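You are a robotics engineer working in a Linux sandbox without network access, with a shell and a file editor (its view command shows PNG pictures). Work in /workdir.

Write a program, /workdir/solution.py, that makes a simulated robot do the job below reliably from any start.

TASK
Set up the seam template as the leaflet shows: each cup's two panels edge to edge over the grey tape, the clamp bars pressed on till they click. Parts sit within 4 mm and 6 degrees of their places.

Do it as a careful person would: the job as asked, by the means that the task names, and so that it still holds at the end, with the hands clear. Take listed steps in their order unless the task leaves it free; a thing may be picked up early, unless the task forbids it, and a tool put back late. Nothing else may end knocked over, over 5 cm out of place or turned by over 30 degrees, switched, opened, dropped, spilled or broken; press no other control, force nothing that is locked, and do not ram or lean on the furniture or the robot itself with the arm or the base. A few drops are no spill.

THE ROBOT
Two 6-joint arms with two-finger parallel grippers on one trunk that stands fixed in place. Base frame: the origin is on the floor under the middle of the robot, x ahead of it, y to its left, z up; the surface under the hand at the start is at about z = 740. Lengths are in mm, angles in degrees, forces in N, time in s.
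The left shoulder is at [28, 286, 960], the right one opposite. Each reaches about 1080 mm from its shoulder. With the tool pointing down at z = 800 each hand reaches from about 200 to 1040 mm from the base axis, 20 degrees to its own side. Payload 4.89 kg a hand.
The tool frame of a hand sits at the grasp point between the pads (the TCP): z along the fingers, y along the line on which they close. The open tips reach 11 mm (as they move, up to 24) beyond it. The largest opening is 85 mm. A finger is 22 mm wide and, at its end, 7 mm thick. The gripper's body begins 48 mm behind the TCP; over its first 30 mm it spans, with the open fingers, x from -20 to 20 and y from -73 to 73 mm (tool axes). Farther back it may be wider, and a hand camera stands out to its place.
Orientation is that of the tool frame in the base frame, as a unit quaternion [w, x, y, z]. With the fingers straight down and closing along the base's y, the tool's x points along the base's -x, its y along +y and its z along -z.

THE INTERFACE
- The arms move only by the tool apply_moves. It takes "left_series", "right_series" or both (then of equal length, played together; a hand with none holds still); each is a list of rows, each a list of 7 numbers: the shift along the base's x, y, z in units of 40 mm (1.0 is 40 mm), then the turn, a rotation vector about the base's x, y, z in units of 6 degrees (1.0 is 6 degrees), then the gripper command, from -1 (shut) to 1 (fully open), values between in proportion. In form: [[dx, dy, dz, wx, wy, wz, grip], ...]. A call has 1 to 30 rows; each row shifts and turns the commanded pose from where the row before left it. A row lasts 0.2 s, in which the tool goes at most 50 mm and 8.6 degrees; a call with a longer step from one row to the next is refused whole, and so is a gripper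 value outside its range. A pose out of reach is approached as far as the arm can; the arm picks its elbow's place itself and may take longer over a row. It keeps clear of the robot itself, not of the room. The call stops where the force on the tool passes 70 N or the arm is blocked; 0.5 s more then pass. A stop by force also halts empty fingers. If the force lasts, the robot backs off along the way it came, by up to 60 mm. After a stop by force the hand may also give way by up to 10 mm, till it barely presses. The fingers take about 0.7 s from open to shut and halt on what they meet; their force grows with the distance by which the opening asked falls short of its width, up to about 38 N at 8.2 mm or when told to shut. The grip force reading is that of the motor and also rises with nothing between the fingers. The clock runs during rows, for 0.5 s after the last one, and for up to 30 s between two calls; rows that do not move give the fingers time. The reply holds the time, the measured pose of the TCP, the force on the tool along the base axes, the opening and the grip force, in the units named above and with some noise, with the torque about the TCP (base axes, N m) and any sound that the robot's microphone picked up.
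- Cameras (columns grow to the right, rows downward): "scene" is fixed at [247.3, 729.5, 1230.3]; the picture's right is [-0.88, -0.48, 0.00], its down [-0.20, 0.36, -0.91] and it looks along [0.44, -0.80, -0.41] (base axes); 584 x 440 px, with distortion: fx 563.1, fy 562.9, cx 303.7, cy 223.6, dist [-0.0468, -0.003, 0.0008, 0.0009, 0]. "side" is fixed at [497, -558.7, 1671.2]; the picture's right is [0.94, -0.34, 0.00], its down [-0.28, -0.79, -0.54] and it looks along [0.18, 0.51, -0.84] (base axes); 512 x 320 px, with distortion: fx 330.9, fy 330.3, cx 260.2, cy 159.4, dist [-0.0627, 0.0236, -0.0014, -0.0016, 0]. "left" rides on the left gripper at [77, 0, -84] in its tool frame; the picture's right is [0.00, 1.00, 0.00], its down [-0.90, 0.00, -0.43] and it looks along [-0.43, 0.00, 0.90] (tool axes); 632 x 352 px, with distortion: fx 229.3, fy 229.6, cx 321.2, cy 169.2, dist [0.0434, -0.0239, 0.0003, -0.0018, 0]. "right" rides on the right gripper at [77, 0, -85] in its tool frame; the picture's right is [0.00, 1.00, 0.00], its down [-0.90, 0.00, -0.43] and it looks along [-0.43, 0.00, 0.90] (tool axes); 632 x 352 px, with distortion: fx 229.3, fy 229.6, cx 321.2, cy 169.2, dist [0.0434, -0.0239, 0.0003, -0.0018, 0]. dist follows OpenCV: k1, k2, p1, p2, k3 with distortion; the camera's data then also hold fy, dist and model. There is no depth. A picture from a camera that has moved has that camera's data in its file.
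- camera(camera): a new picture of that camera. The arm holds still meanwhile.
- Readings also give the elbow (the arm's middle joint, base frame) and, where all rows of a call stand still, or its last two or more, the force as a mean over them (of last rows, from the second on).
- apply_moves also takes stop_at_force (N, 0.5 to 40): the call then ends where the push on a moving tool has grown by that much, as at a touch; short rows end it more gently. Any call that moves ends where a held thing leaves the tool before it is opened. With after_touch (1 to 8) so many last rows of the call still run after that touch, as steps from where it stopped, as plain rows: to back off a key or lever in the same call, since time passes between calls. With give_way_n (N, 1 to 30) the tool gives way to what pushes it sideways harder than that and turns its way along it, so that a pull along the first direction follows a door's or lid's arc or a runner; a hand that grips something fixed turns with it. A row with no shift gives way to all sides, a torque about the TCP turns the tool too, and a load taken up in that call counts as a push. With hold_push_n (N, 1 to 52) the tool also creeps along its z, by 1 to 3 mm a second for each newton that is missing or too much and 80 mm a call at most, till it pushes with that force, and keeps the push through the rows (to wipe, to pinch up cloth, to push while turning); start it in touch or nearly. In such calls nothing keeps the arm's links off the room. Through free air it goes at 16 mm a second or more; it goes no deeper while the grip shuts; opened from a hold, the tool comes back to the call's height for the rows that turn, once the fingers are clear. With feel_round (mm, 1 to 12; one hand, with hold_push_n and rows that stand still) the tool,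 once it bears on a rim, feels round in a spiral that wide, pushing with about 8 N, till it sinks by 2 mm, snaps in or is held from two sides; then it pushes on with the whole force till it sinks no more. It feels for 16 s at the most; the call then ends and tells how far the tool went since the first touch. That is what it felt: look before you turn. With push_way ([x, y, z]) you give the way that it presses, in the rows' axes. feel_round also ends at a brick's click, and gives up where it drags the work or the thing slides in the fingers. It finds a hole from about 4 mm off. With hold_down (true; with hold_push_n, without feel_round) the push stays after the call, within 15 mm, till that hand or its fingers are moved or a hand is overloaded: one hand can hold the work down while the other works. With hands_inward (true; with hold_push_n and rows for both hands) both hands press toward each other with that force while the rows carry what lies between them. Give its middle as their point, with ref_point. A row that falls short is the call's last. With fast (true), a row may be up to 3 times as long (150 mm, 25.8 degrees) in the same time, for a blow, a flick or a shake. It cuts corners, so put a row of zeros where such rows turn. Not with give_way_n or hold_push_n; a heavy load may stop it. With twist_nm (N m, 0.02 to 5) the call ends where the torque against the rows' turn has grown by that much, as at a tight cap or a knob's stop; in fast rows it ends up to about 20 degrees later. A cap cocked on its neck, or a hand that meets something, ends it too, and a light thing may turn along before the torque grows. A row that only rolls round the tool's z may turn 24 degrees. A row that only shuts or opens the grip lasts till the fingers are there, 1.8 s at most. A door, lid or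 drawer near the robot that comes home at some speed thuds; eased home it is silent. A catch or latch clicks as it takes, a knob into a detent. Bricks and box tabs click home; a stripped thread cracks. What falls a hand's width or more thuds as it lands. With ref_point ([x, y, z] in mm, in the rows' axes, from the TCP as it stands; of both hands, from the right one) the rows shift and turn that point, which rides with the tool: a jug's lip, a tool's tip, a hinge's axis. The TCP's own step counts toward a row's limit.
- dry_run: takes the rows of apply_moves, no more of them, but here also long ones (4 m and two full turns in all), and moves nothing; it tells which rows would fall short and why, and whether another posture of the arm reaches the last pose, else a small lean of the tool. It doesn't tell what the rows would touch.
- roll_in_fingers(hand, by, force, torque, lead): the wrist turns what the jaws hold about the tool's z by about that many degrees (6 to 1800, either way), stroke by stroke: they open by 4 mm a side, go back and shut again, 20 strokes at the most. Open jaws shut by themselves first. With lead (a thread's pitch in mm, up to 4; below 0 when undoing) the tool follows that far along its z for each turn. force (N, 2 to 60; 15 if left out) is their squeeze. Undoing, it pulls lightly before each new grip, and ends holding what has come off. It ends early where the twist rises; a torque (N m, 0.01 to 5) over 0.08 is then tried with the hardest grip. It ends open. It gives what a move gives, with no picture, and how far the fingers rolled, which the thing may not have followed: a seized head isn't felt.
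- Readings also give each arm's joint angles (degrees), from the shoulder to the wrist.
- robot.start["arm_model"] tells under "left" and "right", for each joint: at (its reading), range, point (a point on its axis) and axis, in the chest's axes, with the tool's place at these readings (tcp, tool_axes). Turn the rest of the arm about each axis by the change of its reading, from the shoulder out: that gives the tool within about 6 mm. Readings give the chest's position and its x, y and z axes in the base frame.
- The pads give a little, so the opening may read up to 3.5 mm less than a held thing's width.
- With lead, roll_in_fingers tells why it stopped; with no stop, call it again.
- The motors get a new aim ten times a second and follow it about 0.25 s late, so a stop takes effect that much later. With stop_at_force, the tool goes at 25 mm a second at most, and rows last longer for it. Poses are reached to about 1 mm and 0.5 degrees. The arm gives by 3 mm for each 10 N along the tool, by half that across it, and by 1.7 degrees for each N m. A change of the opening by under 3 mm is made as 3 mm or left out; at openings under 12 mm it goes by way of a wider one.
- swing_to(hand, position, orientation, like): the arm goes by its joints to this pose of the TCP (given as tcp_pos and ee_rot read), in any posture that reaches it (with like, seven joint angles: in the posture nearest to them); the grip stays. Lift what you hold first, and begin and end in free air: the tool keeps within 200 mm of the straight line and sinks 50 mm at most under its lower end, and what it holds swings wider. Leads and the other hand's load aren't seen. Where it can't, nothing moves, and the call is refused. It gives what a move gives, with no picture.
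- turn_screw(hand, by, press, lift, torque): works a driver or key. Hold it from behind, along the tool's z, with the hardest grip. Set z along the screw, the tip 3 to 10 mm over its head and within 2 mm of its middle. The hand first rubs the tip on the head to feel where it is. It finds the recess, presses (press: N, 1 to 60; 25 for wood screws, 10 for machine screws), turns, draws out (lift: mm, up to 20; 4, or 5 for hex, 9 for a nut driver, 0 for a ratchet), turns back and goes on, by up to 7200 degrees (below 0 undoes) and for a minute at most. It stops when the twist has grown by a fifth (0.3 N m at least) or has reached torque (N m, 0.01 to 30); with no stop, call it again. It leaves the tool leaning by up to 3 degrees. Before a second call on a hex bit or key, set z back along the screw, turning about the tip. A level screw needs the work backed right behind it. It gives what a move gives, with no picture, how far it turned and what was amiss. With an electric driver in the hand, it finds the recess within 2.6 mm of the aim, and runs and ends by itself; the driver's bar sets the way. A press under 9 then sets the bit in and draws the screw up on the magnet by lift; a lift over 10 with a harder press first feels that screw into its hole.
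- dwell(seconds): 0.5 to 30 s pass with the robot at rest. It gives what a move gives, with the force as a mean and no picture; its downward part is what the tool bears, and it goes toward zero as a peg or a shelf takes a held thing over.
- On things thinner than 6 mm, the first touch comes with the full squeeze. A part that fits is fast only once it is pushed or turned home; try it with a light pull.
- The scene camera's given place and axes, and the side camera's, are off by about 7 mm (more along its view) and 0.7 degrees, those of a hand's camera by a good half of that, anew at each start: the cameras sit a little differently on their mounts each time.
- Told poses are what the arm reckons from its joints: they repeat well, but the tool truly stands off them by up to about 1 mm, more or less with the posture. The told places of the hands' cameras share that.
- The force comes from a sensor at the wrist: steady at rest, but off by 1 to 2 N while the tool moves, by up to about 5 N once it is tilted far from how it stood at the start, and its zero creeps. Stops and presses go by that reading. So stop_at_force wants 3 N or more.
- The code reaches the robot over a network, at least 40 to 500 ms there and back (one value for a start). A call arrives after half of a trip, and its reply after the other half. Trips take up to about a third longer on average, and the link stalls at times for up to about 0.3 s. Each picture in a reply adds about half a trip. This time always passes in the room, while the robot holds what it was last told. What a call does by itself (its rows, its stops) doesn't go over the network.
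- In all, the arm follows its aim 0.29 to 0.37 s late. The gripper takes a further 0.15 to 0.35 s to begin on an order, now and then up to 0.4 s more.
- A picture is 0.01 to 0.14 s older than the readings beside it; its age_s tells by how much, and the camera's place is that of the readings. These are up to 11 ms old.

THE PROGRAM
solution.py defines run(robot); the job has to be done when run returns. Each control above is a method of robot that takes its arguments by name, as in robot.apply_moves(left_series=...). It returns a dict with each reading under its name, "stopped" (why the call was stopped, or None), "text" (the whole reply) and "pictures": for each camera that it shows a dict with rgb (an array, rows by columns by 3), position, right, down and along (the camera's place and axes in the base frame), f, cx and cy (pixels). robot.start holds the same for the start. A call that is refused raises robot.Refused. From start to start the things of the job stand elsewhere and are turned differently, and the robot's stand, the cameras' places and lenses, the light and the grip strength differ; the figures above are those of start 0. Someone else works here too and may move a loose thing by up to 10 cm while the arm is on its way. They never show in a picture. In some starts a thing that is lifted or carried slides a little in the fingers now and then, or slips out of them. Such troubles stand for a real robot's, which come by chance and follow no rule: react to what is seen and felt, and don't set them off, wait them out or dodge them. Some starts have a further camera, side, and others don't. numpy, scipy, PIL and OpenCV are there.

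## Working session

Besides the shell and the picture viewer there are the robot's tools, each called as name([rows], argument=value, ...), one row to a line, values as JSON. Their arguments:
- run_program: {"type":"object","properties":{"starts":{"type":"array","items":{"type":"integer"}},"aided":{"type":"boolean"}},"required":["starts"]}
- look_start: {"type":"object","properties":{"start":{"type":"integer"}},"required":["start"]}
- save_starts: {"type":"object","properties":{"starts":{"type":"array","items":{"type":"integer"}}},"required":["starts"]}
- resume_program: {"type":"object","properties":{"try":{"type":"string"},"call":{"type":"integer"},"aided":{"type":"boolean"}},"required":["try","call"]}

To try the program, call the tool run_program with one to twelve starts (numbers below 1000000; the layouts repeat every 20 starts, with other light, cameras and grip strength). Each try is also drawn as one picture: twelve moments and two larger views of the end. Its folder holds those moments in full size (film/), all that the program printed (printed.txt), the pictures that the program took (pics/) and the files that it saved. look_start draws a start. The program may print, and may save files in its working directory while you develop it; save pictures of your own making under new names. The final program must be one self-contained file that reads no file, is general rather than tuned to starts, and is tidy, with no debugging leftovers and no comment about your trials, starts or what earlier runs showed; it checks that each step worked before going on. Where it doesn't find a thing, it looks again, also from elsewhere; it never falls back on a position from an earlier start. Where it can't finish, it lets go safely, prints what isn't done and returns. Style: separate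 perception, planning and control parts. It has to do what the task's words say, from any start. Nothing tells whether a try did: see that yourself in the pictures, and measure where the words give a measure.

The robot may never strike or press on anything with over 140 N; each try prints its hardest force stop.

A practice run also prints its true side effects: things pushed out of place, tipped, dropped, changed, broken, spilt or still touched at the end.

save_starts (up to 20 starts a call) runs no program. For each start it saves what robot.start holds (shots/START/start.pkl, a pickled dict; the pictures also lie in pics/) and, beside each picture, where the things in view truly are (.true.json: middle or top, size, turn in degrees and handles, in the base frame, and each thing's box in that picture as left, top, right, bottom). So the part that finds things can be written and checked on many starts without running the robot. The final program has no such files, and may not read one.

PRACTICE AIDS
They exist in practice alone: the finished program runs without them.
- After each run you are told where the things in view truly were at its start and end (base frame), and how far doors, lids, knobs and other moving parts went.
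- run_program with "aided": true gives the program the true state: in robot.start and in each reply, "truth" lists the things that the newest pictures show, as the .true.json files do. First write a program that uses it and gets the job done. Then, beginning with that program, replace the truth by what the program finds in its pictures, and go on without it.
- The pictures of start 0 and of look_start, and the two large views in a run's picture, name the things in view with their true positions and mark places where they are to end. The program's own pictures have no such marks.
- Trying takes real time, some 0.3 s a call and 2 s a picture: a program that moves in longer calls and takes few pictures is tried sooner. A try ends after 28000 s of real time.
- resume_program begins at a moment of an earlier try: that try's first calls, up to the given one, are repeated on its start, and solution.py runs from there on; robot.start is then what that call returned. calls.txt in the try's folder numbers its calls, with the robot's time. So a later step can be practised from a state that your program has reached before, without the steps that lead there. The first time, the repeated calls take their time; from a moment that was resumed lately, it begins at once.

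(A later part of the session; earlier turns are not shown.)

```bash
cd /workdir && ls && wc -l src/*.py && cat build.sh && cat src/a_models.py
```

```text
build.sh
core.py
e1.py
ed.py
lib0.py
meas1.py
mont.py
mont2.py
off.py
perc.py
pics
resume.py
runs
shots
solution.py
src
src_v1
src_v2
src_v3
start0
t1.py
t10.py
t11.py
t12.py
t13.py
t14.py
t15.py
t16.py
t17.py
t18.py
t19.py
t2.py
t20.py
t21.py
t22.py
t23.py
t3.py
t4.py
t5.py
t6.py
t7.py
t8.py
t9.py
tmp
tr.sh
vis0.py
  271 src/a_models.py
  641 src/b_perception.py
  266 src/c_planning.py
  214 src/d_control.py
  406 src/e_job.py
  121 src/z_debug.py
 1919 total
#!/bin/bash
cd /workdir
cat src/a_models.py src/b_perception.py src/c_planning.py src/d_control.py src/e_job.py > core.py
if [ "$1" = final ]; then cp core.py solution.py; else cat core.py src/z_debug.py > solution.py; fi
python -c "import solution" && wc -l core.py
"""Set up the seam template: lay each cup's two panels edge to edge, then clamp them.

The parts are, in this order: geometry, the shapes of the things, perception (hand cameras),
planning, control and the job itself. Lengths are in mm, angles in degrees, forces in N.
A pose is a 4 x 4 matrix in the base frame.
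"""
from collections import Counter, namedtuple
from functools import lru_cache, partial
from itertools import compress, islice, product

import cv2
import numpy as np
from numpy.linalg import inv, norm
from scipy.ndimage import gaussian_filter1d
from scipy.spatial.transform import Rotation

# ======================================================================================
# Geometry
# ======================================================================================


def frame(x=0.0, y=0.0, z=0.0, yaw=0.0, pitch=0.0, roll=0.0):
    pose = np.eye(4)
    pose[:3, :3] = Rotation.from_euler("ZYX", [yaw, pitch, roll], degrees=True).as_matrix()
    pose[:3, 3] = x, y, z
    return pose


def small_move(step):
    """The pose for a shift (first three numbers) and a rotation vector (last three)."""
    pose = np.eye(4)
    pose[:3, :3] = cv2.Rodrigues(np.radians(step[3:6]))[0]
    pose[:3, 3] = step[:3]
    return pose


def carry(pose, points):
    return np.asarray(points, float) @ pose[:3, :3].T + pose[:3, 3]


def raised(pose, height):
    return frame(z=height) @ pose


def levelled(pose, height):
    return frame(pose[0, 3], pose[1, 3], height, yaw_of(pose))


def unrolled(pose, height):
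    """The pose turned about a line along its x, at this height in it, till its y lies level."""
    roll = np.degrees(np.arctan2(pose[2, 1], pose[2, 2]))
    return pose @ frame(z=height, roll=-roll) @ frame(z=-height)


def yaw_of(pose):
    return np.degrees(np.arctan2(pose[1, 0], pose[0, 0]))


def tilt_of(pose):
    return np.degrees(np.arccos(np.clip(pose[2, 2], -1, 1)))


def turn_between(first, second):
    return Rotation.from_matrix(second[:3, :3] @ first[:3, :3].T).as_rotvec(degrees=True)


def is_near(first, second, distance, angle):
    return (norm(first[:3, 3] - second[:3, 3]) <= distance
            and norm(turn_between(first, second)) <= angle)


def rectangle(x0, x1, y0, y1):
    return np.array([(x0, y0), (x1, y0), (x1, y1), (x0, y1)], float)


def along_line(start, end, spacing, margin=0.0):
    """Evenly spaced points on a line, keeping a margin from its ends."""
    start, end = np.asarray(start, float), np.asarray(end, float)
    length = norm(end - start)
    count = max(0, round((length - 2 * margin) / spacing))
    distance = margin + (np.arange(count) + 0.5) / count * (length - 2 * margin)
    return start + np.outer(distance / length, end - start)


class Prism:
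    """A convex outline (anticlockwise) extruded along z, with sample points on its edges."""

    def __init__(self, outline, bottom, top):
        self.outline = np.asarray(outline, float)
        self.bottom, self.top = bottom, top
        count = len(self.outline)
        low = np.c_[self.outline, np.full(count, bottom)]
        high = np.c_[self.outline, np.full(count, top)]
        self.corners = np.vstack([low, high])
        sides = np.cross(np.roll(low, -1, 0) - low, (0, 0, 1))
        self.normals = np.vstack([sides / norm(sides, axis=1)[:, None], (0, 0, -1), (0, 0, 1)])
        self.offsets = np.r_[(self.normals[:count] * low).sum(1), -bottom, top]
        points, tangents, faces = [], [], []
        for i in range(count):
            j = (i + 1) % count
            for start, end, pair in ((low[i], low[j], (i, count)),
                                     (high[i], high[j], (i, count + 1)),
                                     (low[j], high[j], (i, j))):
                length = norm(end - start)
                line = along_line(start, end, 1.5 if 12 < length < 20 else 2.5, min(1, length / 4))
                points.append(line)
                tangents += [(end - start) / norm(end - start)] * len(line)
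                faces += [pair] * len(line)
        self.points = np.vstack(points)
        self.tangents, self.faces = np.array(tangents), np.array(faces)

    def distance(self, points):
        """How far the points lie outside (below 0: inside)."""
        return (points @ self.normals.T - self.offsets).max(-1)

    def plan_distance(self, points):
        """The same, as seen from above."""
        return (points @ self.normals[:-2].T - self.offsets[:-2]).max(-1)

    def entry(self, eye, points, margin=0.0):
        """Where the rays from the eye enter: 0 at the eye, 1 at the points, inf for a miss."""
        slope = (points - eye) @ self.normals.T
        slope[np.abs(slope) < 1e-9] = 1e-9
        cut = (self.offsets + margin - self.normals @ eye) / slope
        first = np.where(slope < 0, cut, -np.inf).max(-1)
        last = np.where(slope > 0, cut, np.inf).min(-1)
        return np.where((first < last) & (last > 0), first, np.inf)

    def rim(self, eye):
        """The edge points that bound the prism as seen from the eye: places, tangents, outward."""
        facing = self.normals @ eye > self.offsets
        on_rim = facing[self.faces[:, 0]] != facing[self.faces[:, 1]]
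        outward = self.normals[self.faces[on_rim]].sum(1)
        return self.points[on_rim], self.tangents[on_rim], outward


def corners_of(solids):
    """The corners of solids, each given as a prism and its pose."""
    return np.vstack([carry(pose, prism.corners) for prism, pose in solids])


def box_round(solid):
    corners = corners_of([solid])
    return corners.min(0), corners.max(0)


def clearance(first, second):
    """The distance between two solids (below 0: they overlap)."""
    (prism, pose), (other, other_pose) = first, second
    between = inv(other_pose) @ pose
    return min(other.distance(carry(between, prism.points)).min(),
               prism.distance(carry(inv(between), other.points)).min())


# ======================================================================================
# The shapes of the things
# ======================================================================================

TABLE_HEIGHT, PLATE_HEIGHT = 740.0, 756.0

# The template's frame lies in the middle of its top face: x along the seams, away from the
# printed names, y toward the black cup. The cups are listed in the leaflet's order.
PLATE = Prism(rectangle(-90, 90, -195, 195), -8.0, 0.0)
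BOARD = Prism(rectangle(-225, 95, -430, 430), -16.0, -8.0)
CUPS = {"black": 130.0, "beige": 0.0, "pink": -130.0}
TAPE_HALF_WIDTH = 6.0
PRINT_HALF_WIDTH = 0.8
PRINTED_CUP = Prism([(59.9, 0.0), (57.8, 12.3), (34.6, 31.4), (2.5, 48.6), (-27.0, 57.1),
                     (-47.5, 31.1), (-59.9, 0.0), (-53.5, -12.4), (-32.8, -29.1), (-4.4, -40.4),
                     (20.5, -42.6), (45.4, -31.0), (56.5, -15.5)], -0.1, 0.0)
PIN_ALONG, PIN_ACROSS, PIN_SHOULDER, PIN_HEIGHT = 72.0, 22.0, 5.0, 14.0
PIN = Prism([(6.5 * np.cos(a), 6.5 * np.sin(a)) for a in np.arange(8) * np.pi / 4], 0, PIN_HEIGHT)
SEATS = [(colour, frame(0, cup + y, PIN_SHOULDER))
         for colour, cup in CUPS.items() for y in (PIN_ACROSS, -PIN_ACROSS)]
RISER = Prism(rectangle(-4, 4, -12, 12), BOARD.top, PLATE.top)
FIXTURES = (
    [(PLATE, np.eye(4)), (BOARD, np.eye(4))]
    + [(PIN, frame(x, seat[1, 3])) for _, seat in SEATS for x in (-PIN_ALONG, PIN_ALONG)]
    + [(RISER, frame(x + offset, side * y)) for x, y in ((10, 267), (10, 367), (-145, 317))
       for side in (1, -1) for offset in (-25, 25)])

# A panel's frame lies on its underside, in the middle of its straight edge; a bar's in the
# middle of its underside, x along it. The fingers close along y, over `width`, with their tips
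# at height `tip` and about one of the `grips` (x, y).
Shape = namedtuple("Shape", "name prisms width tip grips")
WIDE = Shape("wide panel",
             [Prism([(58, 0), (56, 12), (33, 30), (2, 47), (-26, 55), (-46, 30), (-58, 0)], 0, 5)],
             54.6, 0.0, [(-22, 27.3), (-30, 27.3)])
SLIM = Shape("slim panel",
             [Prism([(-58, 0), (-52, -12), (-31, -28), (-4, -39), (20, -41), (44, -30), (55, -15),
                     (58, 0)], 0, 5)],
             41.0, 0.0, [(12, -20.5), (24, -20.5), (0, -20.2)])
BAR = Shape("clamp bar",
            [Prism(rectangle(-83, 83, -8, 8), 0, 5),
             Prism(rectangle(-44.5, 44.5, -5.4, 5.4), 5, 18.4)],
            12.0, 9.5, [(0, 0), (-12, 0), (12, 0)])
ON_ITS_SIDE = frame(z=7.85, roll=101)
TOPPLED = 55.0

# What the task allows, what counts as edge to edge, and the share of these that is aimed at.
ALLOWED_SHIFT, ALLOWED_TURN, ALLOWED_SEAM = 4.0, 6.0, 1.6
AIM = 0.65

FINGERS_DOWN = np.diag([-1.0, 1.0, -1.0, 1.0])
FINGER_WIDTH, FINGER_THICKNESS, PAD_LENGTH, FULL_OPENING = 22.0, 7.0, 38.0, 85.0


def tip_reach(gap):
    """How far the fingertips stand beyond the TCP at this opening."""
    return np.interp(gap, [0, 12, 25, 41, 55, 70, 85], [24.0, 24.3, 23.9, 22.3, 19.9, 16.2, 10.7])


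@lru_cache(maxsize=None)
def finger_solids(gap):
    """The pads, their links and the palm at this opening, as (prism, pose in the tool frame)."""
    pad, tip = gap / 2, float(tip_reach(gap))
    root = tip - PAD_LENGTH
    sections = [
        ([(pad, root), (pad + 12, root), (pad + FINGER_THICKNESS, tip), (pad, tip)], 11.0),
        ([(pad + 1, root - 12), (pad + 26, root - 22), (pad + 26, root - 4), (pad + 12, root + 14),
          (pad + 1, root)], 14.0),
        ([(7, -60), (58, -60), (pad + 24, root - 14), (pad + 4, root - 8)], 17.0),
        (rectangle(0, 30, -90, -63), 37.0)]
    across = np.array([[0, 0, 1, 0], [1, 0, 0, 0], [0, 1, 0, 0], [0, 0, 0, 1]], float)
    prisms = [Prism(cv2.convexHull(np.float32(outline))[:, 0], -half, half)
              for outline, half in sections]
    return [(prism, frame(yaw=turn) @ across) for prism in prisms for turn in (0, 180)]


def fingers_at(tool, gap):
    return [(prism, tool @ place) for prism, place in finger_solids(round(gap))]


class Part:
    """A loose part and what is known of it. Its pose is None while it is not found; `checked`
    tells that the pose comes from a close look meant for it; `setbacks` counts the tries to
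    move it that went wrong, and `stuck` lists the headings in which it would not slide."""

    def __init__(self, shape, colour):
        self.shape, self.colour = shape, colour
        self.pose = self.last_pose = None
        self.held = self.clamped = self.checked = False
        self.setbacks, self.stuck = 0, []

    def __str__(self):
        return self.shape.name if self.shape is BAR else f"{self.colour} {self.shape.name}"

    def lose(self):
        self.pose, self.last_pose = None, self.pose
        self.held = self.clamped = self.checked = False

    def solids(self, pose=None):
        return [(prism, self.pose if pose is None else pose) for prism in self.shape.prisms]

    def corners(self, pose=None):
        return corners_of(self.solids(pose))

    def middle(self, pose=None):
        return self.corners(pose).mean(0)

    def top(self):
        prism = self.shape.prisms[-1]
        return carry(self.pose, (*prism.outline.mean(0), prism.top))

    def resting(self, level, yaw, attitude, eye, middle):
        """Its pose on a level surface, with its middle on the line from the eye to a point."""
        pose = frame(z=level, yaw=yaw) @ attitude
        own, sight = self.middle(pose), middle - eye
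        return frame(*(eye + sight * (own[2] - eye[2]) / sight[2] - own)) @ pose
```

```bash
cd /workdir && cat src/b_perception.py
```

```text
# ======================================================================================
# Perception
# ======================================================================================

# Edges: points of a model, the pixels found for them, the outward normals there, how many points
# were tried, and by how many pixels each true edge may lie farther in than it was found.
Edges = namedtuple("Edges", "view points pixels normals tried give", defaults=[0.0])
Fit = namedtuple("Fit", "pose support count edges")
Room = namedtuple("Room", "size culprit")

GOOD_FIT, SURE_FIT = 0.75, 0.9
FEWEST_MARKS = 60

# How far from the camera, and how far beside the board, the parts are looked for.
SIGHT, STRAY = 460.0, 140.0

# How far a fit may take a pose: along x, y and z, then about them.
ON_A_LEVEL = (1.5, 1.5, 0.02, 0.01, 0.01, 1.5)
ANYHOW = (20, 20, 6, 4, 4, 10)
AS_GRIPPED = (1, 1, 0.2, 0.8, 0.8, 0.8)
SLID_IN_GRIP = (8, 1, 1.5, 1.5, 3, 1.5)


class Camera:
    """A hand's camera: its told place on the tool, the error of that, and its white."""

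    def __init__(self, picture, tool):
        self.mount = inv(tool) @ told_pose(picture)
        self.correction = np.eye(4)
        self.white = np.full(3, np.percentile(picture["rgb"], 95))

    def centre_on(self, shape, hold):
        """A held part lies midway between the pads; what it seems to be off is the camera's."""
        aside = carry(hold, (*shape.grips[0], shape.tip + 3))[1]
        self.correction = frame(x=-0.6 * np.clip(aside, -1.5, 1.5)) @ self.correction


def told_pose(picture):
    pose = np.eye(4)
    axes = np.column_stack([picture[name] for name in ("right", "down", "along")])
    pose[:3, :3] = Rotation.from_matrix(axes).as_matrix()
    pose[:3, 3] = picture["position"]
    return pose


class View:
    """One picture of a hand's camera, scaled so that the template's plate is white. The hand
    truly stands higher than told by `rise`."""

    MAX_RADIUS = 1.35

    def __init__(self, picture, camera, gap, rise):
        self.picture, self.camera = picture, camera
        self.told = raised(told_pose(picture), rise)
        self.pose = self.told @ camera.correction
        self.eye = self.pose[:3, 3]
        self.tool = self.told @ inv(camera.mount)
        self.rgb = (picture["rgb"] / camera.white).astype(np.float32)
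        self.gap, self.fingers = gap, fingers_at(self.tool, gap)

    def project(self, points, pose=None):
        """Pixels of the points; those outside the lens's good circle fall far off the picture."""
        local = carry(inv(self.pose if pose is None else pose), points)
        depth = np.maximum(local[..., 2], 1e-3)
        x, y = local[..., 0] / depth, local[..., 1] / depth
        k1, k2, p1, p2, k3 = self.picture.get("dist", np.zeros(5))
        r2 = np.minimum(x * x + y * y, 1.2 * self.MAX_RADIUS ** 2)
        gain = 1 + r2 * (k1 + r2 * (k2 + r2 * k3))
        u = x * gain + 2 * p1 * x * y + p2 * (r2 + 2 * x * x)
        v = y * gain + 2 * p2 * x * y + p1 * (r2 + 2 * y * y)
        f = self.picture["f"]
        return np.stack([f * u + self.picture["cx"],
                         self.picture.get("fy", f) * v + self.picture["cy"]], -1)

    def ground(self, pixels, height):
        """The places on a level plane that these pixels show."""
        f, cx, cy = (self.picture[name] for name in ("f", "cx", "cy"))
        lens = np.array([[f, 0, cx], [0, self.picture.get("fy", f), cy], [0, 0, 1]], float)
        dist = np.array(self.picture.get("dist", np.zeros(5)), float)
        flat = cv2.undistortPoints(pixels[:, None], lens, dist)[:, 0]
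        rays = np.c_[flat, np.ones(len(flat))] @ self.pose[:3, :3].T
        return self.eye + rays * (height - self.eye[2]) / rays[:, 2:]

    def entry(self, solids, points, margin):
        """Where the lines of sight to the points first meet one of the solids (1: at the point)."""
        first = np.full(points.shape[:-1], np.inf)
        for prism, pose in solids:
            back = inv(pose)
            entry = prism.entry(carry(back, self.eye), carry(back, points), margin)
            first = np.minimum(first, entry)
        return first

    def shows(self, points):
        """Which points lie in the picture and clear of the fingers."""
        local = carry(inv(self.pose), points)
        pixels = self.project(points)
        height, width = self.rgb.shape[:2]
        shown = norm(local[..., :2], axis=-1) < self.MAX_RADIUS * local[..., 2]
        shown &= ((pixels > 4) & (pixels < (width - 5, height - 5))).all(-1)
        shown[shown] = np.isinf(self.entry(self.fingers, points[shown], 0.7))
        return shown

    def sample(self, image, pixels):
        grid = np.float32(pixels.reshape(len(pixels), -1, 2))
        values = cv2.remap(image, grid, None, cv2.INTER_CUBIC, borderMode=cv2.BORDER_REPLICATE)
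        return values.reshape(pixels.shape[:-1] + image.shape[2:])

    def plan(self, height, cell, radius):
        """The picture laid onto a level plane: the cells' places, colours and which are shown."""
        along = self.pose[:3, 2]
        middle = self.eye + along * (height - self.eye[2]) / along[2]
        steps = np.arange(-radius, radius, cell)
        x, y = np.meshgrid(middle[0] + steps, middle[1] + steps)
        places = np.stack([x, y, np.full_like(x, height)], -1)
        smooth = cv2.GaussianBlur(self.rgb, (0, 0), 0.8)
        return places, self.sample(smooth, self.project(places)), self.shows(places)


def picture_normals(view, pose, points, tangents, outward):
    """Pixels of edge points, and the unit normals of the edges there, pointing outward."""
    pixels = view.project(carry(pose, points))
    run = view.project(carry(pose, points + 0.1 * tangents)) - pixels
    normals = run[:, ::-1] * (1, -1) / (norm(run, axis=1)[:, None] + 1e-9)
    side = ((view.project(carry(pose, points + 0.1 * outward)) - pixels) * normals).sum(1)
    return pixels, normals * np.where(side < 0, -1, 1)[:, None]


PROFILE_STEP = 0.25


def profiles(view, image, pixels, normals, reach):
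    """The image's values across each edge, and their offsets in pixels."""
    offsets = np.arange(-reach - 5, reach + 3.01, PROFILE_STEP)
    across = pixels[:, None] + normals[:, None] * offsets[:, None]
    run = (normals[:, ::-1] * (1, -1))[:, None]
    return np.mean([view.sample(image, across + k * run) for k in (-1, 0, 1)], 0), offsets


def nearest_peaks(response, allowed, offsets, reach, floor):
    """The offset of each row's best allowed peak, near ones preferred, and which rows have one."""
    before, here, after = response[:, :-2], response[:, 1:-1], response[:, 2:]
    offsets = offsets[1:-1]
    peak = (here >= before) & (here > after) & (here > floor) & (np.abs(offsets) <= reach)
    peak &= np.broadcast_to(allowed, response.shape)[:, 1:-1]
    best = np.where(peak, here * (1 - 0.6 * (offsets / reach) ** 2), -1).argmax(1)
    at = np.arange(len(best)), best
    curve = np.minimum(before[at] - 2 * here[at] + after[at], -1e-9)
    return offsets[best] + PROFILE_STEP * 0.5 * (before[at] - after[at]) / curve, peak[at]


def slope(values, sigma, order=1):
    return gaussian_filter1d(values, sigma / PROFILE_STEP, 1, order) / PROFILE_STEP ** order


def misfit(edges, pose, camera_pose=None):
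    pixels = edges.view.project(carry(pose, edges.points), camera_pose)
    outward = ((pixels - edges.pixels) * edges.normals).sum(1)
    return outward - np.clip(outward, -edges.give, 0)


def solve(residuals, start, slack, scale):
    """Robust least squares on pixel residuals; each unknown is held near 0 within its slack."""
    x = np.array(start, float)
    spring = (0.5 / np.asarray(slack, float)) ** 2
    for _ in range(5):
        r = residuals(x)
        jacobian = np.column_stack([(residuals(x + d) - r) / 0.01 for d in 0.01 * np.eye(len(x))])
        weighted = jacobian / (1 + (r / scale) ** 2)[:, None] ** 2
        x -= np.linalg.solve(weighted.T @ jacobian + np.diag(spring), weighted.T @ r + spring * x)
    return x


def fit_pose(find_edges, views, guess, slack, reaches, pivot=None):
    """Move a model from the guess until its edges lie on those in the views. The slack counts
    along the axes of the pivot, which is the guess itself unless given."""
    pivot = guess if pivot is None else pivot
    rest = inv(pivot) @ guess
    step, pose = np.zeros(6), guess
    for reach in reaches:
        found = [find_edges(view, pose, reach) for view in views]
        if sum(len(edges.points) for edges in found) < 12:
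            return Fit(pose, 0.0, sum(edges.tried for edges in found), found)

        def residuals(x):
            return np.concatenate([misfit(edges, pivot @ small_move(x) @ rest) for edges in found])

        step = solve(residuals, step, slack, 0.6 * reach)
        pose = pivot @ small_move(step) @ rest
    tried = sum(edges.tried for edges in found)
    return Fit(pose, (np.abs(residuals(step)) < 1.0).sum() / tried, tried, found)


def best_match(image, draw, yaws):
    """Correlate the image with draw(yaw) for each yaw; give the best score, cell and yaw."""
    results = []
    for yaw in yaws:
        score = cv2.filter2D(image, -1, draw(yaw), borderType=cv2.BORDER_CONSTANT)
        results.append((score.max(), np.unravel_index(score.argmax(), score.shape), yaw))
    return max(results, key=lambda result: result[0])


def draw_outline(canvas, outline, yaw, cell, value):
    """Fill an outline, turned by yaw about the canvas's middle."""
    turned = carry(frame(yaw=yaw), np.c_[outline, np.zeros(len(outline))])[:, :2]
    corners = np.int32(np.round((turned / cell + len(canvas) // 2) * 16))
    return cv2.fillConvexPoly(canvas, corners, value, shift=4)


# ---- The template ---------------------------------------------------------------------


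@lru_cache(maxsize=None)
def template_marks():
    """Points on the print and the border: places, tangents (bright side on the right), lines."""
    marks = []
    for cup in CUPS.values():
        outline = PRINTED_CUP.outline + (0, cup)
        marks += [(a, b, True) for a, b in zip(outline, np.roll(outline, -1, 0))]
        marks += [((88, cup + TAPE_HALF_WIDTH), (-88, cup + TAPE_HALF_WIDTH), False),
                  ((-88, cup - TAPE_HALF_WIDTH), (88, cup - TAPE_HALF_WIDTH), False)]
    marks += [((-90, -195), (-90, 195), False), ((-90, 195), (90, 195), False),
              ((90, -195), (-90, -195), False)]
    points, tangents, is_line = [], [], []
    for start, end, line in marks:
        row = along_line((*start, 0), (*end, 0), 3.0, 2.0)
        run = np.subtract((*end, 0), (*start, 0))
        if line or run[0] == 0:
            row = row[np.abs(row[:, 1:2] - list(CUPS.values())).min(1) > TAPE_HALF_WIDTH + 2]
        points.append(row)
        tangents += [run / norm(run)] * len(row)
        is_line += [line] * len(row)
    return np.vstack(points), np.array(tangents), np.array(is_line)


def fit_template(views, guess, solids, slack, reaches=(6, 3, 1.5)):
    """Fit the template to the views, leaving out what the solids cover."""
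    marks, tangents, is_line = template_marks()

    def find_edges(view, pose, reach):
        places = carry(pose, marks)
        free = view.shows(places)
        free[free] = np.isinf(view.entry(solids, places[free], 3.0))
        if not free.any():
            return Edges(view, marks[free], np.zeros((0, 2)), np.zeros((0, 2)), 0)
        bright_side = np.cross(tangents[free], (0, 0, 1))
        pixels, normals = picture_normals(view, pose, marks[free], tangents[free], bright_side)
        values, offsets = profiles(view, view.rgb[..., 1:].mean(2), pixels, normals, reach)
        response = np.where(is_line[free, None], slope(values, 1.0, 2), slope(values, 0.7))
        shift, found = nearest_peaks(response / values.max(1)[:, None], True, offsets, reach, 0.02)
        pixels = pixels + normals * shift[:, None]
        return Edges(view, marks[free][found], pixels[found], normals[found], free.sum())

    return fit_pose(find_edges, views, guess, slack, reaches)


def search_template(view, height, solids=(), yaws=range(0, 180, 3)):
    """Look all over a view for the template: a bright plate with three tapes. Give the best fit."""
    cell = 3.0
    places, rgb, shown = view.plan(height, cell, 480)
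    light = np.log(np.maximum(rgb[..., 1:].mean(2), 0.05))
    weight = np.float32(shown)

    def band(image, sigma):
        return (cv2.GaussianBlur(image * weight, (0, 0), sigma)
                / (cv2.GaussianBlur(weight, (0, 0), sigma) + 1e-3))

    contrast = np.clip(band(light, 0.6) - band(light, 5), -0.15, 0.15) * weight

    def draw(yaw):
        canvas = np.zeros((161, 161), np.float32)
        draw_outline(canvas, PLATE.outline, yaw, cell, 1.0)
        for cup in CUPS.values():
            draw_outline(canvas, rectangle(-90, 90, cup - 5, cup + 5), yaw, cell, -0.5)
        return canvas - cv2.GaussianBlur(canvas, (0, 0), 5)

    _, at, yaw = best_match(contrast, draw, yaws)
    fits = [fit_template([view], frame(*places[at], yaw + turn), solids, ANYHOW, (8, 5, 3, 1.5))
            for turn in (0, 180)]
    return max(fits, key=lambda fit: fit.support)


def refind_template(view, guess, solids, slack):
    """Fit the template at the guess, else near it, else wherever the view shows it."""
    for x, y in sorted(product((0, -9, 9), repeat=2), key=norm):
        fit = fit_template([view], guess @ frame(x, y), solids, slack, (8, 5, 3, 1.5))
        if fit.count < FEWEST_MARKS:
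            return None
        if fit.support >= GOOD_FIT:
            return fit
    fit = search_template(view, guess[2, 3], solids)
    fit = fit_template([view], levelled(fit.pose, guess[2, 3]), solids, slack)
    return fit if fit.support >= GOOD_FIT and fit.count >= 2 * FEWEST_MARKS else None


def plate_colour(fits):
    """The colour, as the camera gives it, of the bare plate in these fits of the template."""
    x, y = np.meshgrid(np.arange(-60, 61, 10), np.arange(-185, 186, 10))
    colours = []
    for fit in fits:
        view = fit.edges[0].view
        places = carry(fit.pose, np.c_[x.ravel(), y.ravel(), np.zeros(x.size)])
        colours.append(view.sample(view.picture["rgb"], view.project(places[view.shows(places)])))
    colours = np.vstack(colours).astype(float)
    brightness = colours.mean(1)
    plain = brightness >= np.percentile(brightness, 25)
    tinted = plain & (colours.max(1) <= max(250, np.percentile(colours[plain].max(1), 10)))
    return np.median((colours / brightness[:, None])[tinted], 0) * np.median(brightness[plain])


def is_bare(fit, spot):
    """Whether the view of this fit shows nothing but the template round a spot on it."""
    view = fit.edges[0].view
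    places = carry(fit.pose @ spot, list(product(range(-16, 17, 2), range(-12, 13, 2), [0])))
    colours = view.sample(view.picture["rgb"], view.project(places)) / view.camera.white
    return all(colour_mask(colours, colour).mean() < 0.15 for colour in EDGE_RULES)


def fit_mount(fits, height):
    """From fits of the template in several views: the camera's correction, the template's pose
< truncated lines 320-350 >
... 0.02, -1, 0)
    if colour == "blue":
        return (blue > 1.45 * red) & (blue > 1.2 * green) & (blue > red + 0.1)
    if colour == "pink":
        return (red > 0.3) & (red > 1.22 * green) & (blue > 0.94 * green)
    if colour == "beige":
        return (red > 0.3) & (red > 1.06 * green) & (blue < 0.9 * green)
    return (green < 0.32) & (2 * green < red + blue + 0.012) & (np.abs(blue - red) < 0.07)


def face_shares(view, scene, part, pose):
    """The share of the part's top that the view shows, and the share of that with its colour."""
    prism = part.shape.prisms[-1]
    middle = prism.corners.mean(0)
    places = carry(pose, np.vstack([middle + k * (prism.points - middle) for k in (0.3, 0.65)]))
    seen = view.shows(places) & (view.entry(scene.solids(part), places, 0.0) > 1)
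    if not seen.any():
        return 0.0, 0.0
    colours = view.sample(cv2.blur(view.rgb, (3, 3)), view.project(places[seen]))
    return seen.mean(), colour_mask(colours, part.colour).mean()


@lru_cache(maxsize=None)
def top_face(prism):
    return Prism(prism.outline, prism.top - 0.1, prism.top)


def silhouette(prisms, eye):
    """The edge points that plainly bound these prisms as seen from the eye: places, tangents
    and outward directions."""
    rims = []
    for prism in prisms:
        rim = prism.rim(eye)
        outer = np.ones(len(rim[0]), bool)
        for other in prisms:
            if other is not prism:
                outer &= np.isinf(other.entry(eye, rim[0], 3.0))
        rims.append([column[outer] for column in rim])
    return [np.vstack(column) for column in zip(*rims)]


def give_at_print(view, scene, part, pixels):
    """A panel blends with the printed outline of its colour, so that an edge that shows there
    may truly lie as far in as the line's inner side. Give that distance in pixels, else 0."""
    if part.shape is BAR:
        return np.zeros(len(pixels))
    cup = scene.template @ frame(y=CUPS[part.colour])
    places = view.ground(pixels, cup[2, 3])
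    scale = view.picture["f"] / norm(places - view.eye, axis=1)
    beyond = PRINTED_CUP.plan_distance(carry(inv(cup), places)) * scale
    half_band = PRINT_HALF_WIDTH * scale + 1.3
    return np.where(np.abs(beyond) < half_band, beyond + half_band, 0.0)


def fit_part(views, scene, part, guess, slack, reaches=(6, 3, 1.5), pivot=None):
    """Fit a part's outline, leaving out where other parts hide it or look like it."""
    rule = EDGE_RULES[part.colour]
    prisms = part.shape.prisms if rule.with_sides else [top_face(part.shape.prisms[0])]
    solids, alike = scene.solids(part), scene.solids(part, part.colour)
    margin = 0.0 if part.shape is BAR else 2.0
    images = {view: view.rgb @ np.float32(rule.mix) for view in views}

    def find_edges(view, pose, reach):
        points, tangents, outward = silhouette(prisms, carry(inv(pose), view.eye))
        places = carry(pose, points)
        free = view.shows(places) & (view.entry(solids, places, margin) > 0.995)
        free &= np.isinf(view.entry(alike, places, 2.0))
        if not free.any():
            return Edges(view, points[free], np.zeros((0, 2)), np.zeros((0, 2)), 0)
        pixels, normals = picture_normals(view, pose, points[free], tangents[free], outward[free])
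        values, offsets = profiles(view, images[view], pixels, normals, reach)
        level = slope(values, 0.7, 0)
        deep, inner, outer = (np.roll(level, round(by / PROFILE_STEP), 1) for by in (4, 2.5, -2.5))
        likely = (np.minimum(deep, inner) > rule.inside) & (outer < rule.outside)
        shift, found = nearest_peaks(-slope(values, 0.7), likely, offsets, reach, 0.015)
        pixels = pixels + normals * np.where(found, shift - rule.swell, 0.7)[:, None]
        give = give_at_print(view, scene, part, pixels)
        return Edges(view, points[free][found], pixels[found], normals[found],
                     (found | (give == 0)).sum(), give[found])

    fit = fit_pose(find_edges, views, guess, slack, reaches, pivot)
    coloured = face_shares(views[0], scene, part, fit.pose)[1]
    shaded = 0.3 if part.held else 0.0
    return fit if fit.count >= 25 and coloured >= 0.6 - shaded else fit._replace(support=0.0)


def search_part(view, scene, part):
    """Guesses of the part's pose from a view, the likeliest first, leaving out the known parts."""
    cell, height = 2.0, scene.template[2, 3] + (BOARD.top if part.shape is BAR else PLATE.top)
    places, rgb, shown = view.plan(height + 5, cell, min(1.6 * (view.eye[2] - height), 420))
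    marked = colour_mask(rgb, part.colour) & shown
    shown[marked] = np.isinf(view.entry(scene.solids(part), places[marked], 3.0))
    evidence = np.float32(np.where(marked, 1, -1) * shown)
    prism = part.shape.prisms[0]
    size = 2 * int(np.abs(prism.outline).max() / cell + 8) + 1

    @lru_cache(maxsize=None)
    def draw(yaw):
        inside = draw_outline(np.zeros((size, size), np.float32), prism.outline, yaw, cell, 1.0)
        ring = cv2.dilate(inside, np.ones((11, 11))) - cv2.dilate(inside, np.ones((3, 3)))
        return 0.5 * (inside / inside.sum() - ring / ring.sum())

    yaws = range(0, 180, 4) if part.shape is BAR else range(0, 360, 5)
    for _ in range(3):
        if (evidence > 0).sum() * cell ** 2 < 0.4 * cv2.contourArea(np.float32(prism.outline)):
            return
        score, at, yaw = best_match(evidence, draw, yaws)
        if score < 0.45:
            return
        guess = frame(*places[at][:2], height, yaw)
        yield guess
        evidence[prism.plan_distance(carry(inv(guess), places)) < 3] = 0


# ---- The scene ------------------------------------------------------------------------


class Scene:
    """What is known of the template and the loose parts, brought up to date by each view."""

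    def __init__(self):
        self.template = None
        self.pairs = {colour: (Part(WIDE, colour), Part(SLIM, colour)) for colour in CUPS}
        self.bars = [Part(BAR, "blue") for _ in SEATS]
        self.parts = [panel for pair in self.pairs.values() for panel in pair] + self.bars

    def others(self, part=None):
        return [other for other in self.parts if other.pose is not None and other is not part]

    def solids(self, but=None, colour=None):
        """The solids of the known parts but one, of any colour or of the given one."""
        return [solid for part in self.others(but) if colour in (None, part.colour)
                for solid in part.solids()]

    def on_template(self, part):
        """The part's pose in the template's frame."""
        return inv(self.template) @ part.pose

    def is_over(self, prism, place, margin=0.0):
        return prism.plan_distance(carry(inv(self.template), place)) <= margin

    def surface_under(self, place):
        """The height of the plate, the board or the table there, in the template's frame."""
        tops = [prism.top for prism in (PLATE, BOARD) if self.is_over(prism, place)]
        return max(tops, default=BOARD.bottom)

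    def room_for(self, solids, part):
        """How much room the solids have beside what stands higher than their undersides, and
        the part that leaves them the least (None for the template). The given part doesn't
        count."""
        things = [(other, solid) for other in self.others(part) for solid in other.solids()]
        things += [(None, (prism, self.template @ place)) for prism, place in FIXTURES]
        boxes = np.array([box_round(thing) for _, thing in things])
        rooms = [Room(20.0, None)]
        for solid in solids:
            low, high = box_round(solid)
            nearby = ((boxes[:, 1] > low - (20, 20, -1.5)) & (boxes[:, 0] < high + 20)).all(1)
            rooms += [Room(clearance(solid, thing), owner)
                      for owner, thing in compress(things, nearby)]
        return min(rooms, key=lambda room: room.size)

    def lies_free(self, part, pose):
        """Whether the part, resting at this pose, has one flat surface under it and no more."""
        corners = part.corners(pose)
        height = corners[:, 2].min() - self.template[2, 3]
        return (all(abs(self.surface_under(corner) - height) < 1 for corner in corners)
                and self.room_for(part.solids(pose), part).size > -2)

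    def update(self, view):
        """Parts that went astray are looked for first, as they may hide others."""
        self.track_template(view)
        self.search_missing(view, [part for part in self.parts if part.last_pose is not None])
        doubtful = [part for part in self.others() if not self.track(view, part)]
        for part in doubtful:
            part.lose()
        self.search_missing(view, [part for part in self.parts
                                   if part in doubtful or part.last_pose is None])
        for part in doubtful:
            if part.pose is None and face_shares(view, self, part, part.last_pose)[1] > 0.7:
                part.pose = part.last_pose

    def track_template(self, view):
        """Refit the template; what lies on it goes along."""
        fit = refind_template(view, self.template, self.solids(), ON_A_LEVEL)
        if fit is None:
            return
        pose = levelled(fit.pose, self.template[2, 3])
        for part in self.others():
            if not part.held and self.is_over(PLATE, part.middle()):
                part.pose = pose @ self.on_template(part)
        self.template = pose

    def track(self, view, part):
        """False if the view speaks against the part's place. Its colour tells that; a panel on
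        the template that is seen from close by is also followed by its edges."""
        if part.held or part.clamped:
            return True
        seen, coloured = face_shares(view, self, part, part.pose)
        if seen < 0.65:
            return True
        sight = view.eye - part.middle()
        close = norm(sight) < 210 and sight[2] > norm(sight[:2])
        if part.shape is BAR or not (close and self.is_over(PLATE, part.middle())):
            return coloured > 0.45
        fit = fit_part([view], self, part, part.pose, ON_A_LEVEL)
        if fit.support < GOOD_FIT:
            fit = self.locate([view], part, part.pose)
        if fit.support >= GOOD_FIT and not is_near(fit.pose, part.pose, 3.0, 3.0):
            part.pose, part.checked = fit.pose, False
        return fit.support >= GOOD_FIT

    def bears_out(self, view, bar):
        """Whether the view shows the bar where it is taken to be, with neither end standing up."""
        level, free = (fit_part([view], self, bar, bar.pose, slack)
                       for slack in (ON_A_LEVEL, ANYHOW))
        ends = carry(inv(bar.pose) @ free.pose, [(-PIN_ALONG, 0, 0), (PIN_ALONG, 0, 0)])
        return (level.support >= 0.5 and ends[:, 2].max() < ALLOWED_SHIFT
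                and is_near(level.pose, bar.pose, ALLOWED_SHIFT, ALLOWED_TURN))

    def search(self, view, part):
        """Look all over the view for the part. While its mate is missing too, one panel of a pair
        could be taken for the other, so the fit then has to be sure."""
        lone = all(mate.pose is None for mate in self.pairs.get(part.colour, ()))
        least = SURE_FIT if lone and part.shape is not BAR else GOOD_FIT
        for guess in search_part(view, self, part):
            fit = self.locate([view], part, guess)
            middle = part.middle(fit.pose)
            if (fit.support >= least and view.shows(part.corners(fit.pose)).mean() >= 0.7
                    and norm(middle - view.eye) < SIGHT and self.is_over(BOARD, middle, STRAY)):
                part.pose, part.checked = fit.pose, False
                return True
        return False

    def search_missing(self, view, parts):
        fruitless = set()
        for part in sorted(parts, key=lambda part: part.shape is not BAR):
            kind = part.shape.name, part.colour
            if part.pose is None and kind not in fruitless and not self.search(view, part):
                fruitless.add(kind)

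    def levels_for(self, part, pose):
        """The heights at which the part may rest about there, the likeliest first. Beside the
        plate, the panels are kept on risers as high as the plate."""
        place = part.middle(pose)
        if not self.is_over(BOARD, place):
            levels = BOARD.bottom, BOARD.top
        elif self.is_over(PLATE, place):
            levels = PLATE.top, PIN_SHOULDER
        else:
            levels = (BOARD.top, PLATE.top) if part.shape is BAR else (PLATE.top, BOARD.top)
        return self.template[2, 3] + np.array(levels)

    def locate(self, views, part, guess):
        """Fit a part: resting on the likeliest surface, unless it fits much better otherwise. A
        bar's shaded sides can make it seem rolled, so one that lies free is taken to rest."""
        best, starts, reaches = None, [guess], (9, 6, 4, 2.5, 1.5)
        levels = self.levels_for(part, guess)
        rests = [(level, 0, np.eye(4)) for level in levels]
        if part.shape is BAR:
            rests += [(levels[0], turn, ON_ITS_SIDE) for turn in (0, 180)]
        for level, turn, attitude in rests:
            start = part.resting(level, yaw_of(guess) + turn, attitude, views[0].eye,
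                                 part.middle(guess))
            fit = fit_part(views, self, part, start, ON_A_LEVEL, reaches, levelled(start, level))
            starts.append(fit.pose)
            if best is None or fit.support > best.support + 0.06:
                best = fit
            if best.support > 0.94:
                break
        if best.support >= SURE_FIT:
            return best
        fits = [fit_part(views, self, part, start, ANYHOW, reaches) for start in starts]
        free = max((fit for fit in fits if part.corners(fit.pose)[:, 2].min() > levels.min() - 11
                    and part.middle(fit.pose)[2] > levels.min() - 2),
                   key=lambda fit: fit.support, default=best)
        if (is_near(free.pose, best.pose, 2.5, 3.0)
                or part.shape is BAR and best.support > 0.6 and self.lies_free(part, best.pose)):
            return best._replace(support=max(best.support, free.support))
        return free if free.support > best.support + 0.1 else best

    def locate_held(self, view, part):
        """Fit a part in the fingers, where it may have slid or swung; None if it isn't there."""
        pivot = view.tool @ frame(z=tip_reach(view.gap) - 3)
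        best = fit_part([view], self, part, part.pose, AS_GRIPPED, (4, 2.5, 1.5), pivot)
        for slide, swing in sorted(product((0, -8, 8), (0, -9, 9, -18, 18)), key=norm):
            if best.support >= SURE_FIT:
                break
            guess = pivot @ frame(x=slide, pitch=swing) @ inv(pivot) @ part.pose
            fit = fit_part([view], self, part, guess, SLID_IN_GRIP, (8, 5, 3, 1.5), pivot)
            if fit.support > best.support + 0.08:
                best = fit
        return best.pose if best.support >= GOOD_FIT else None
```

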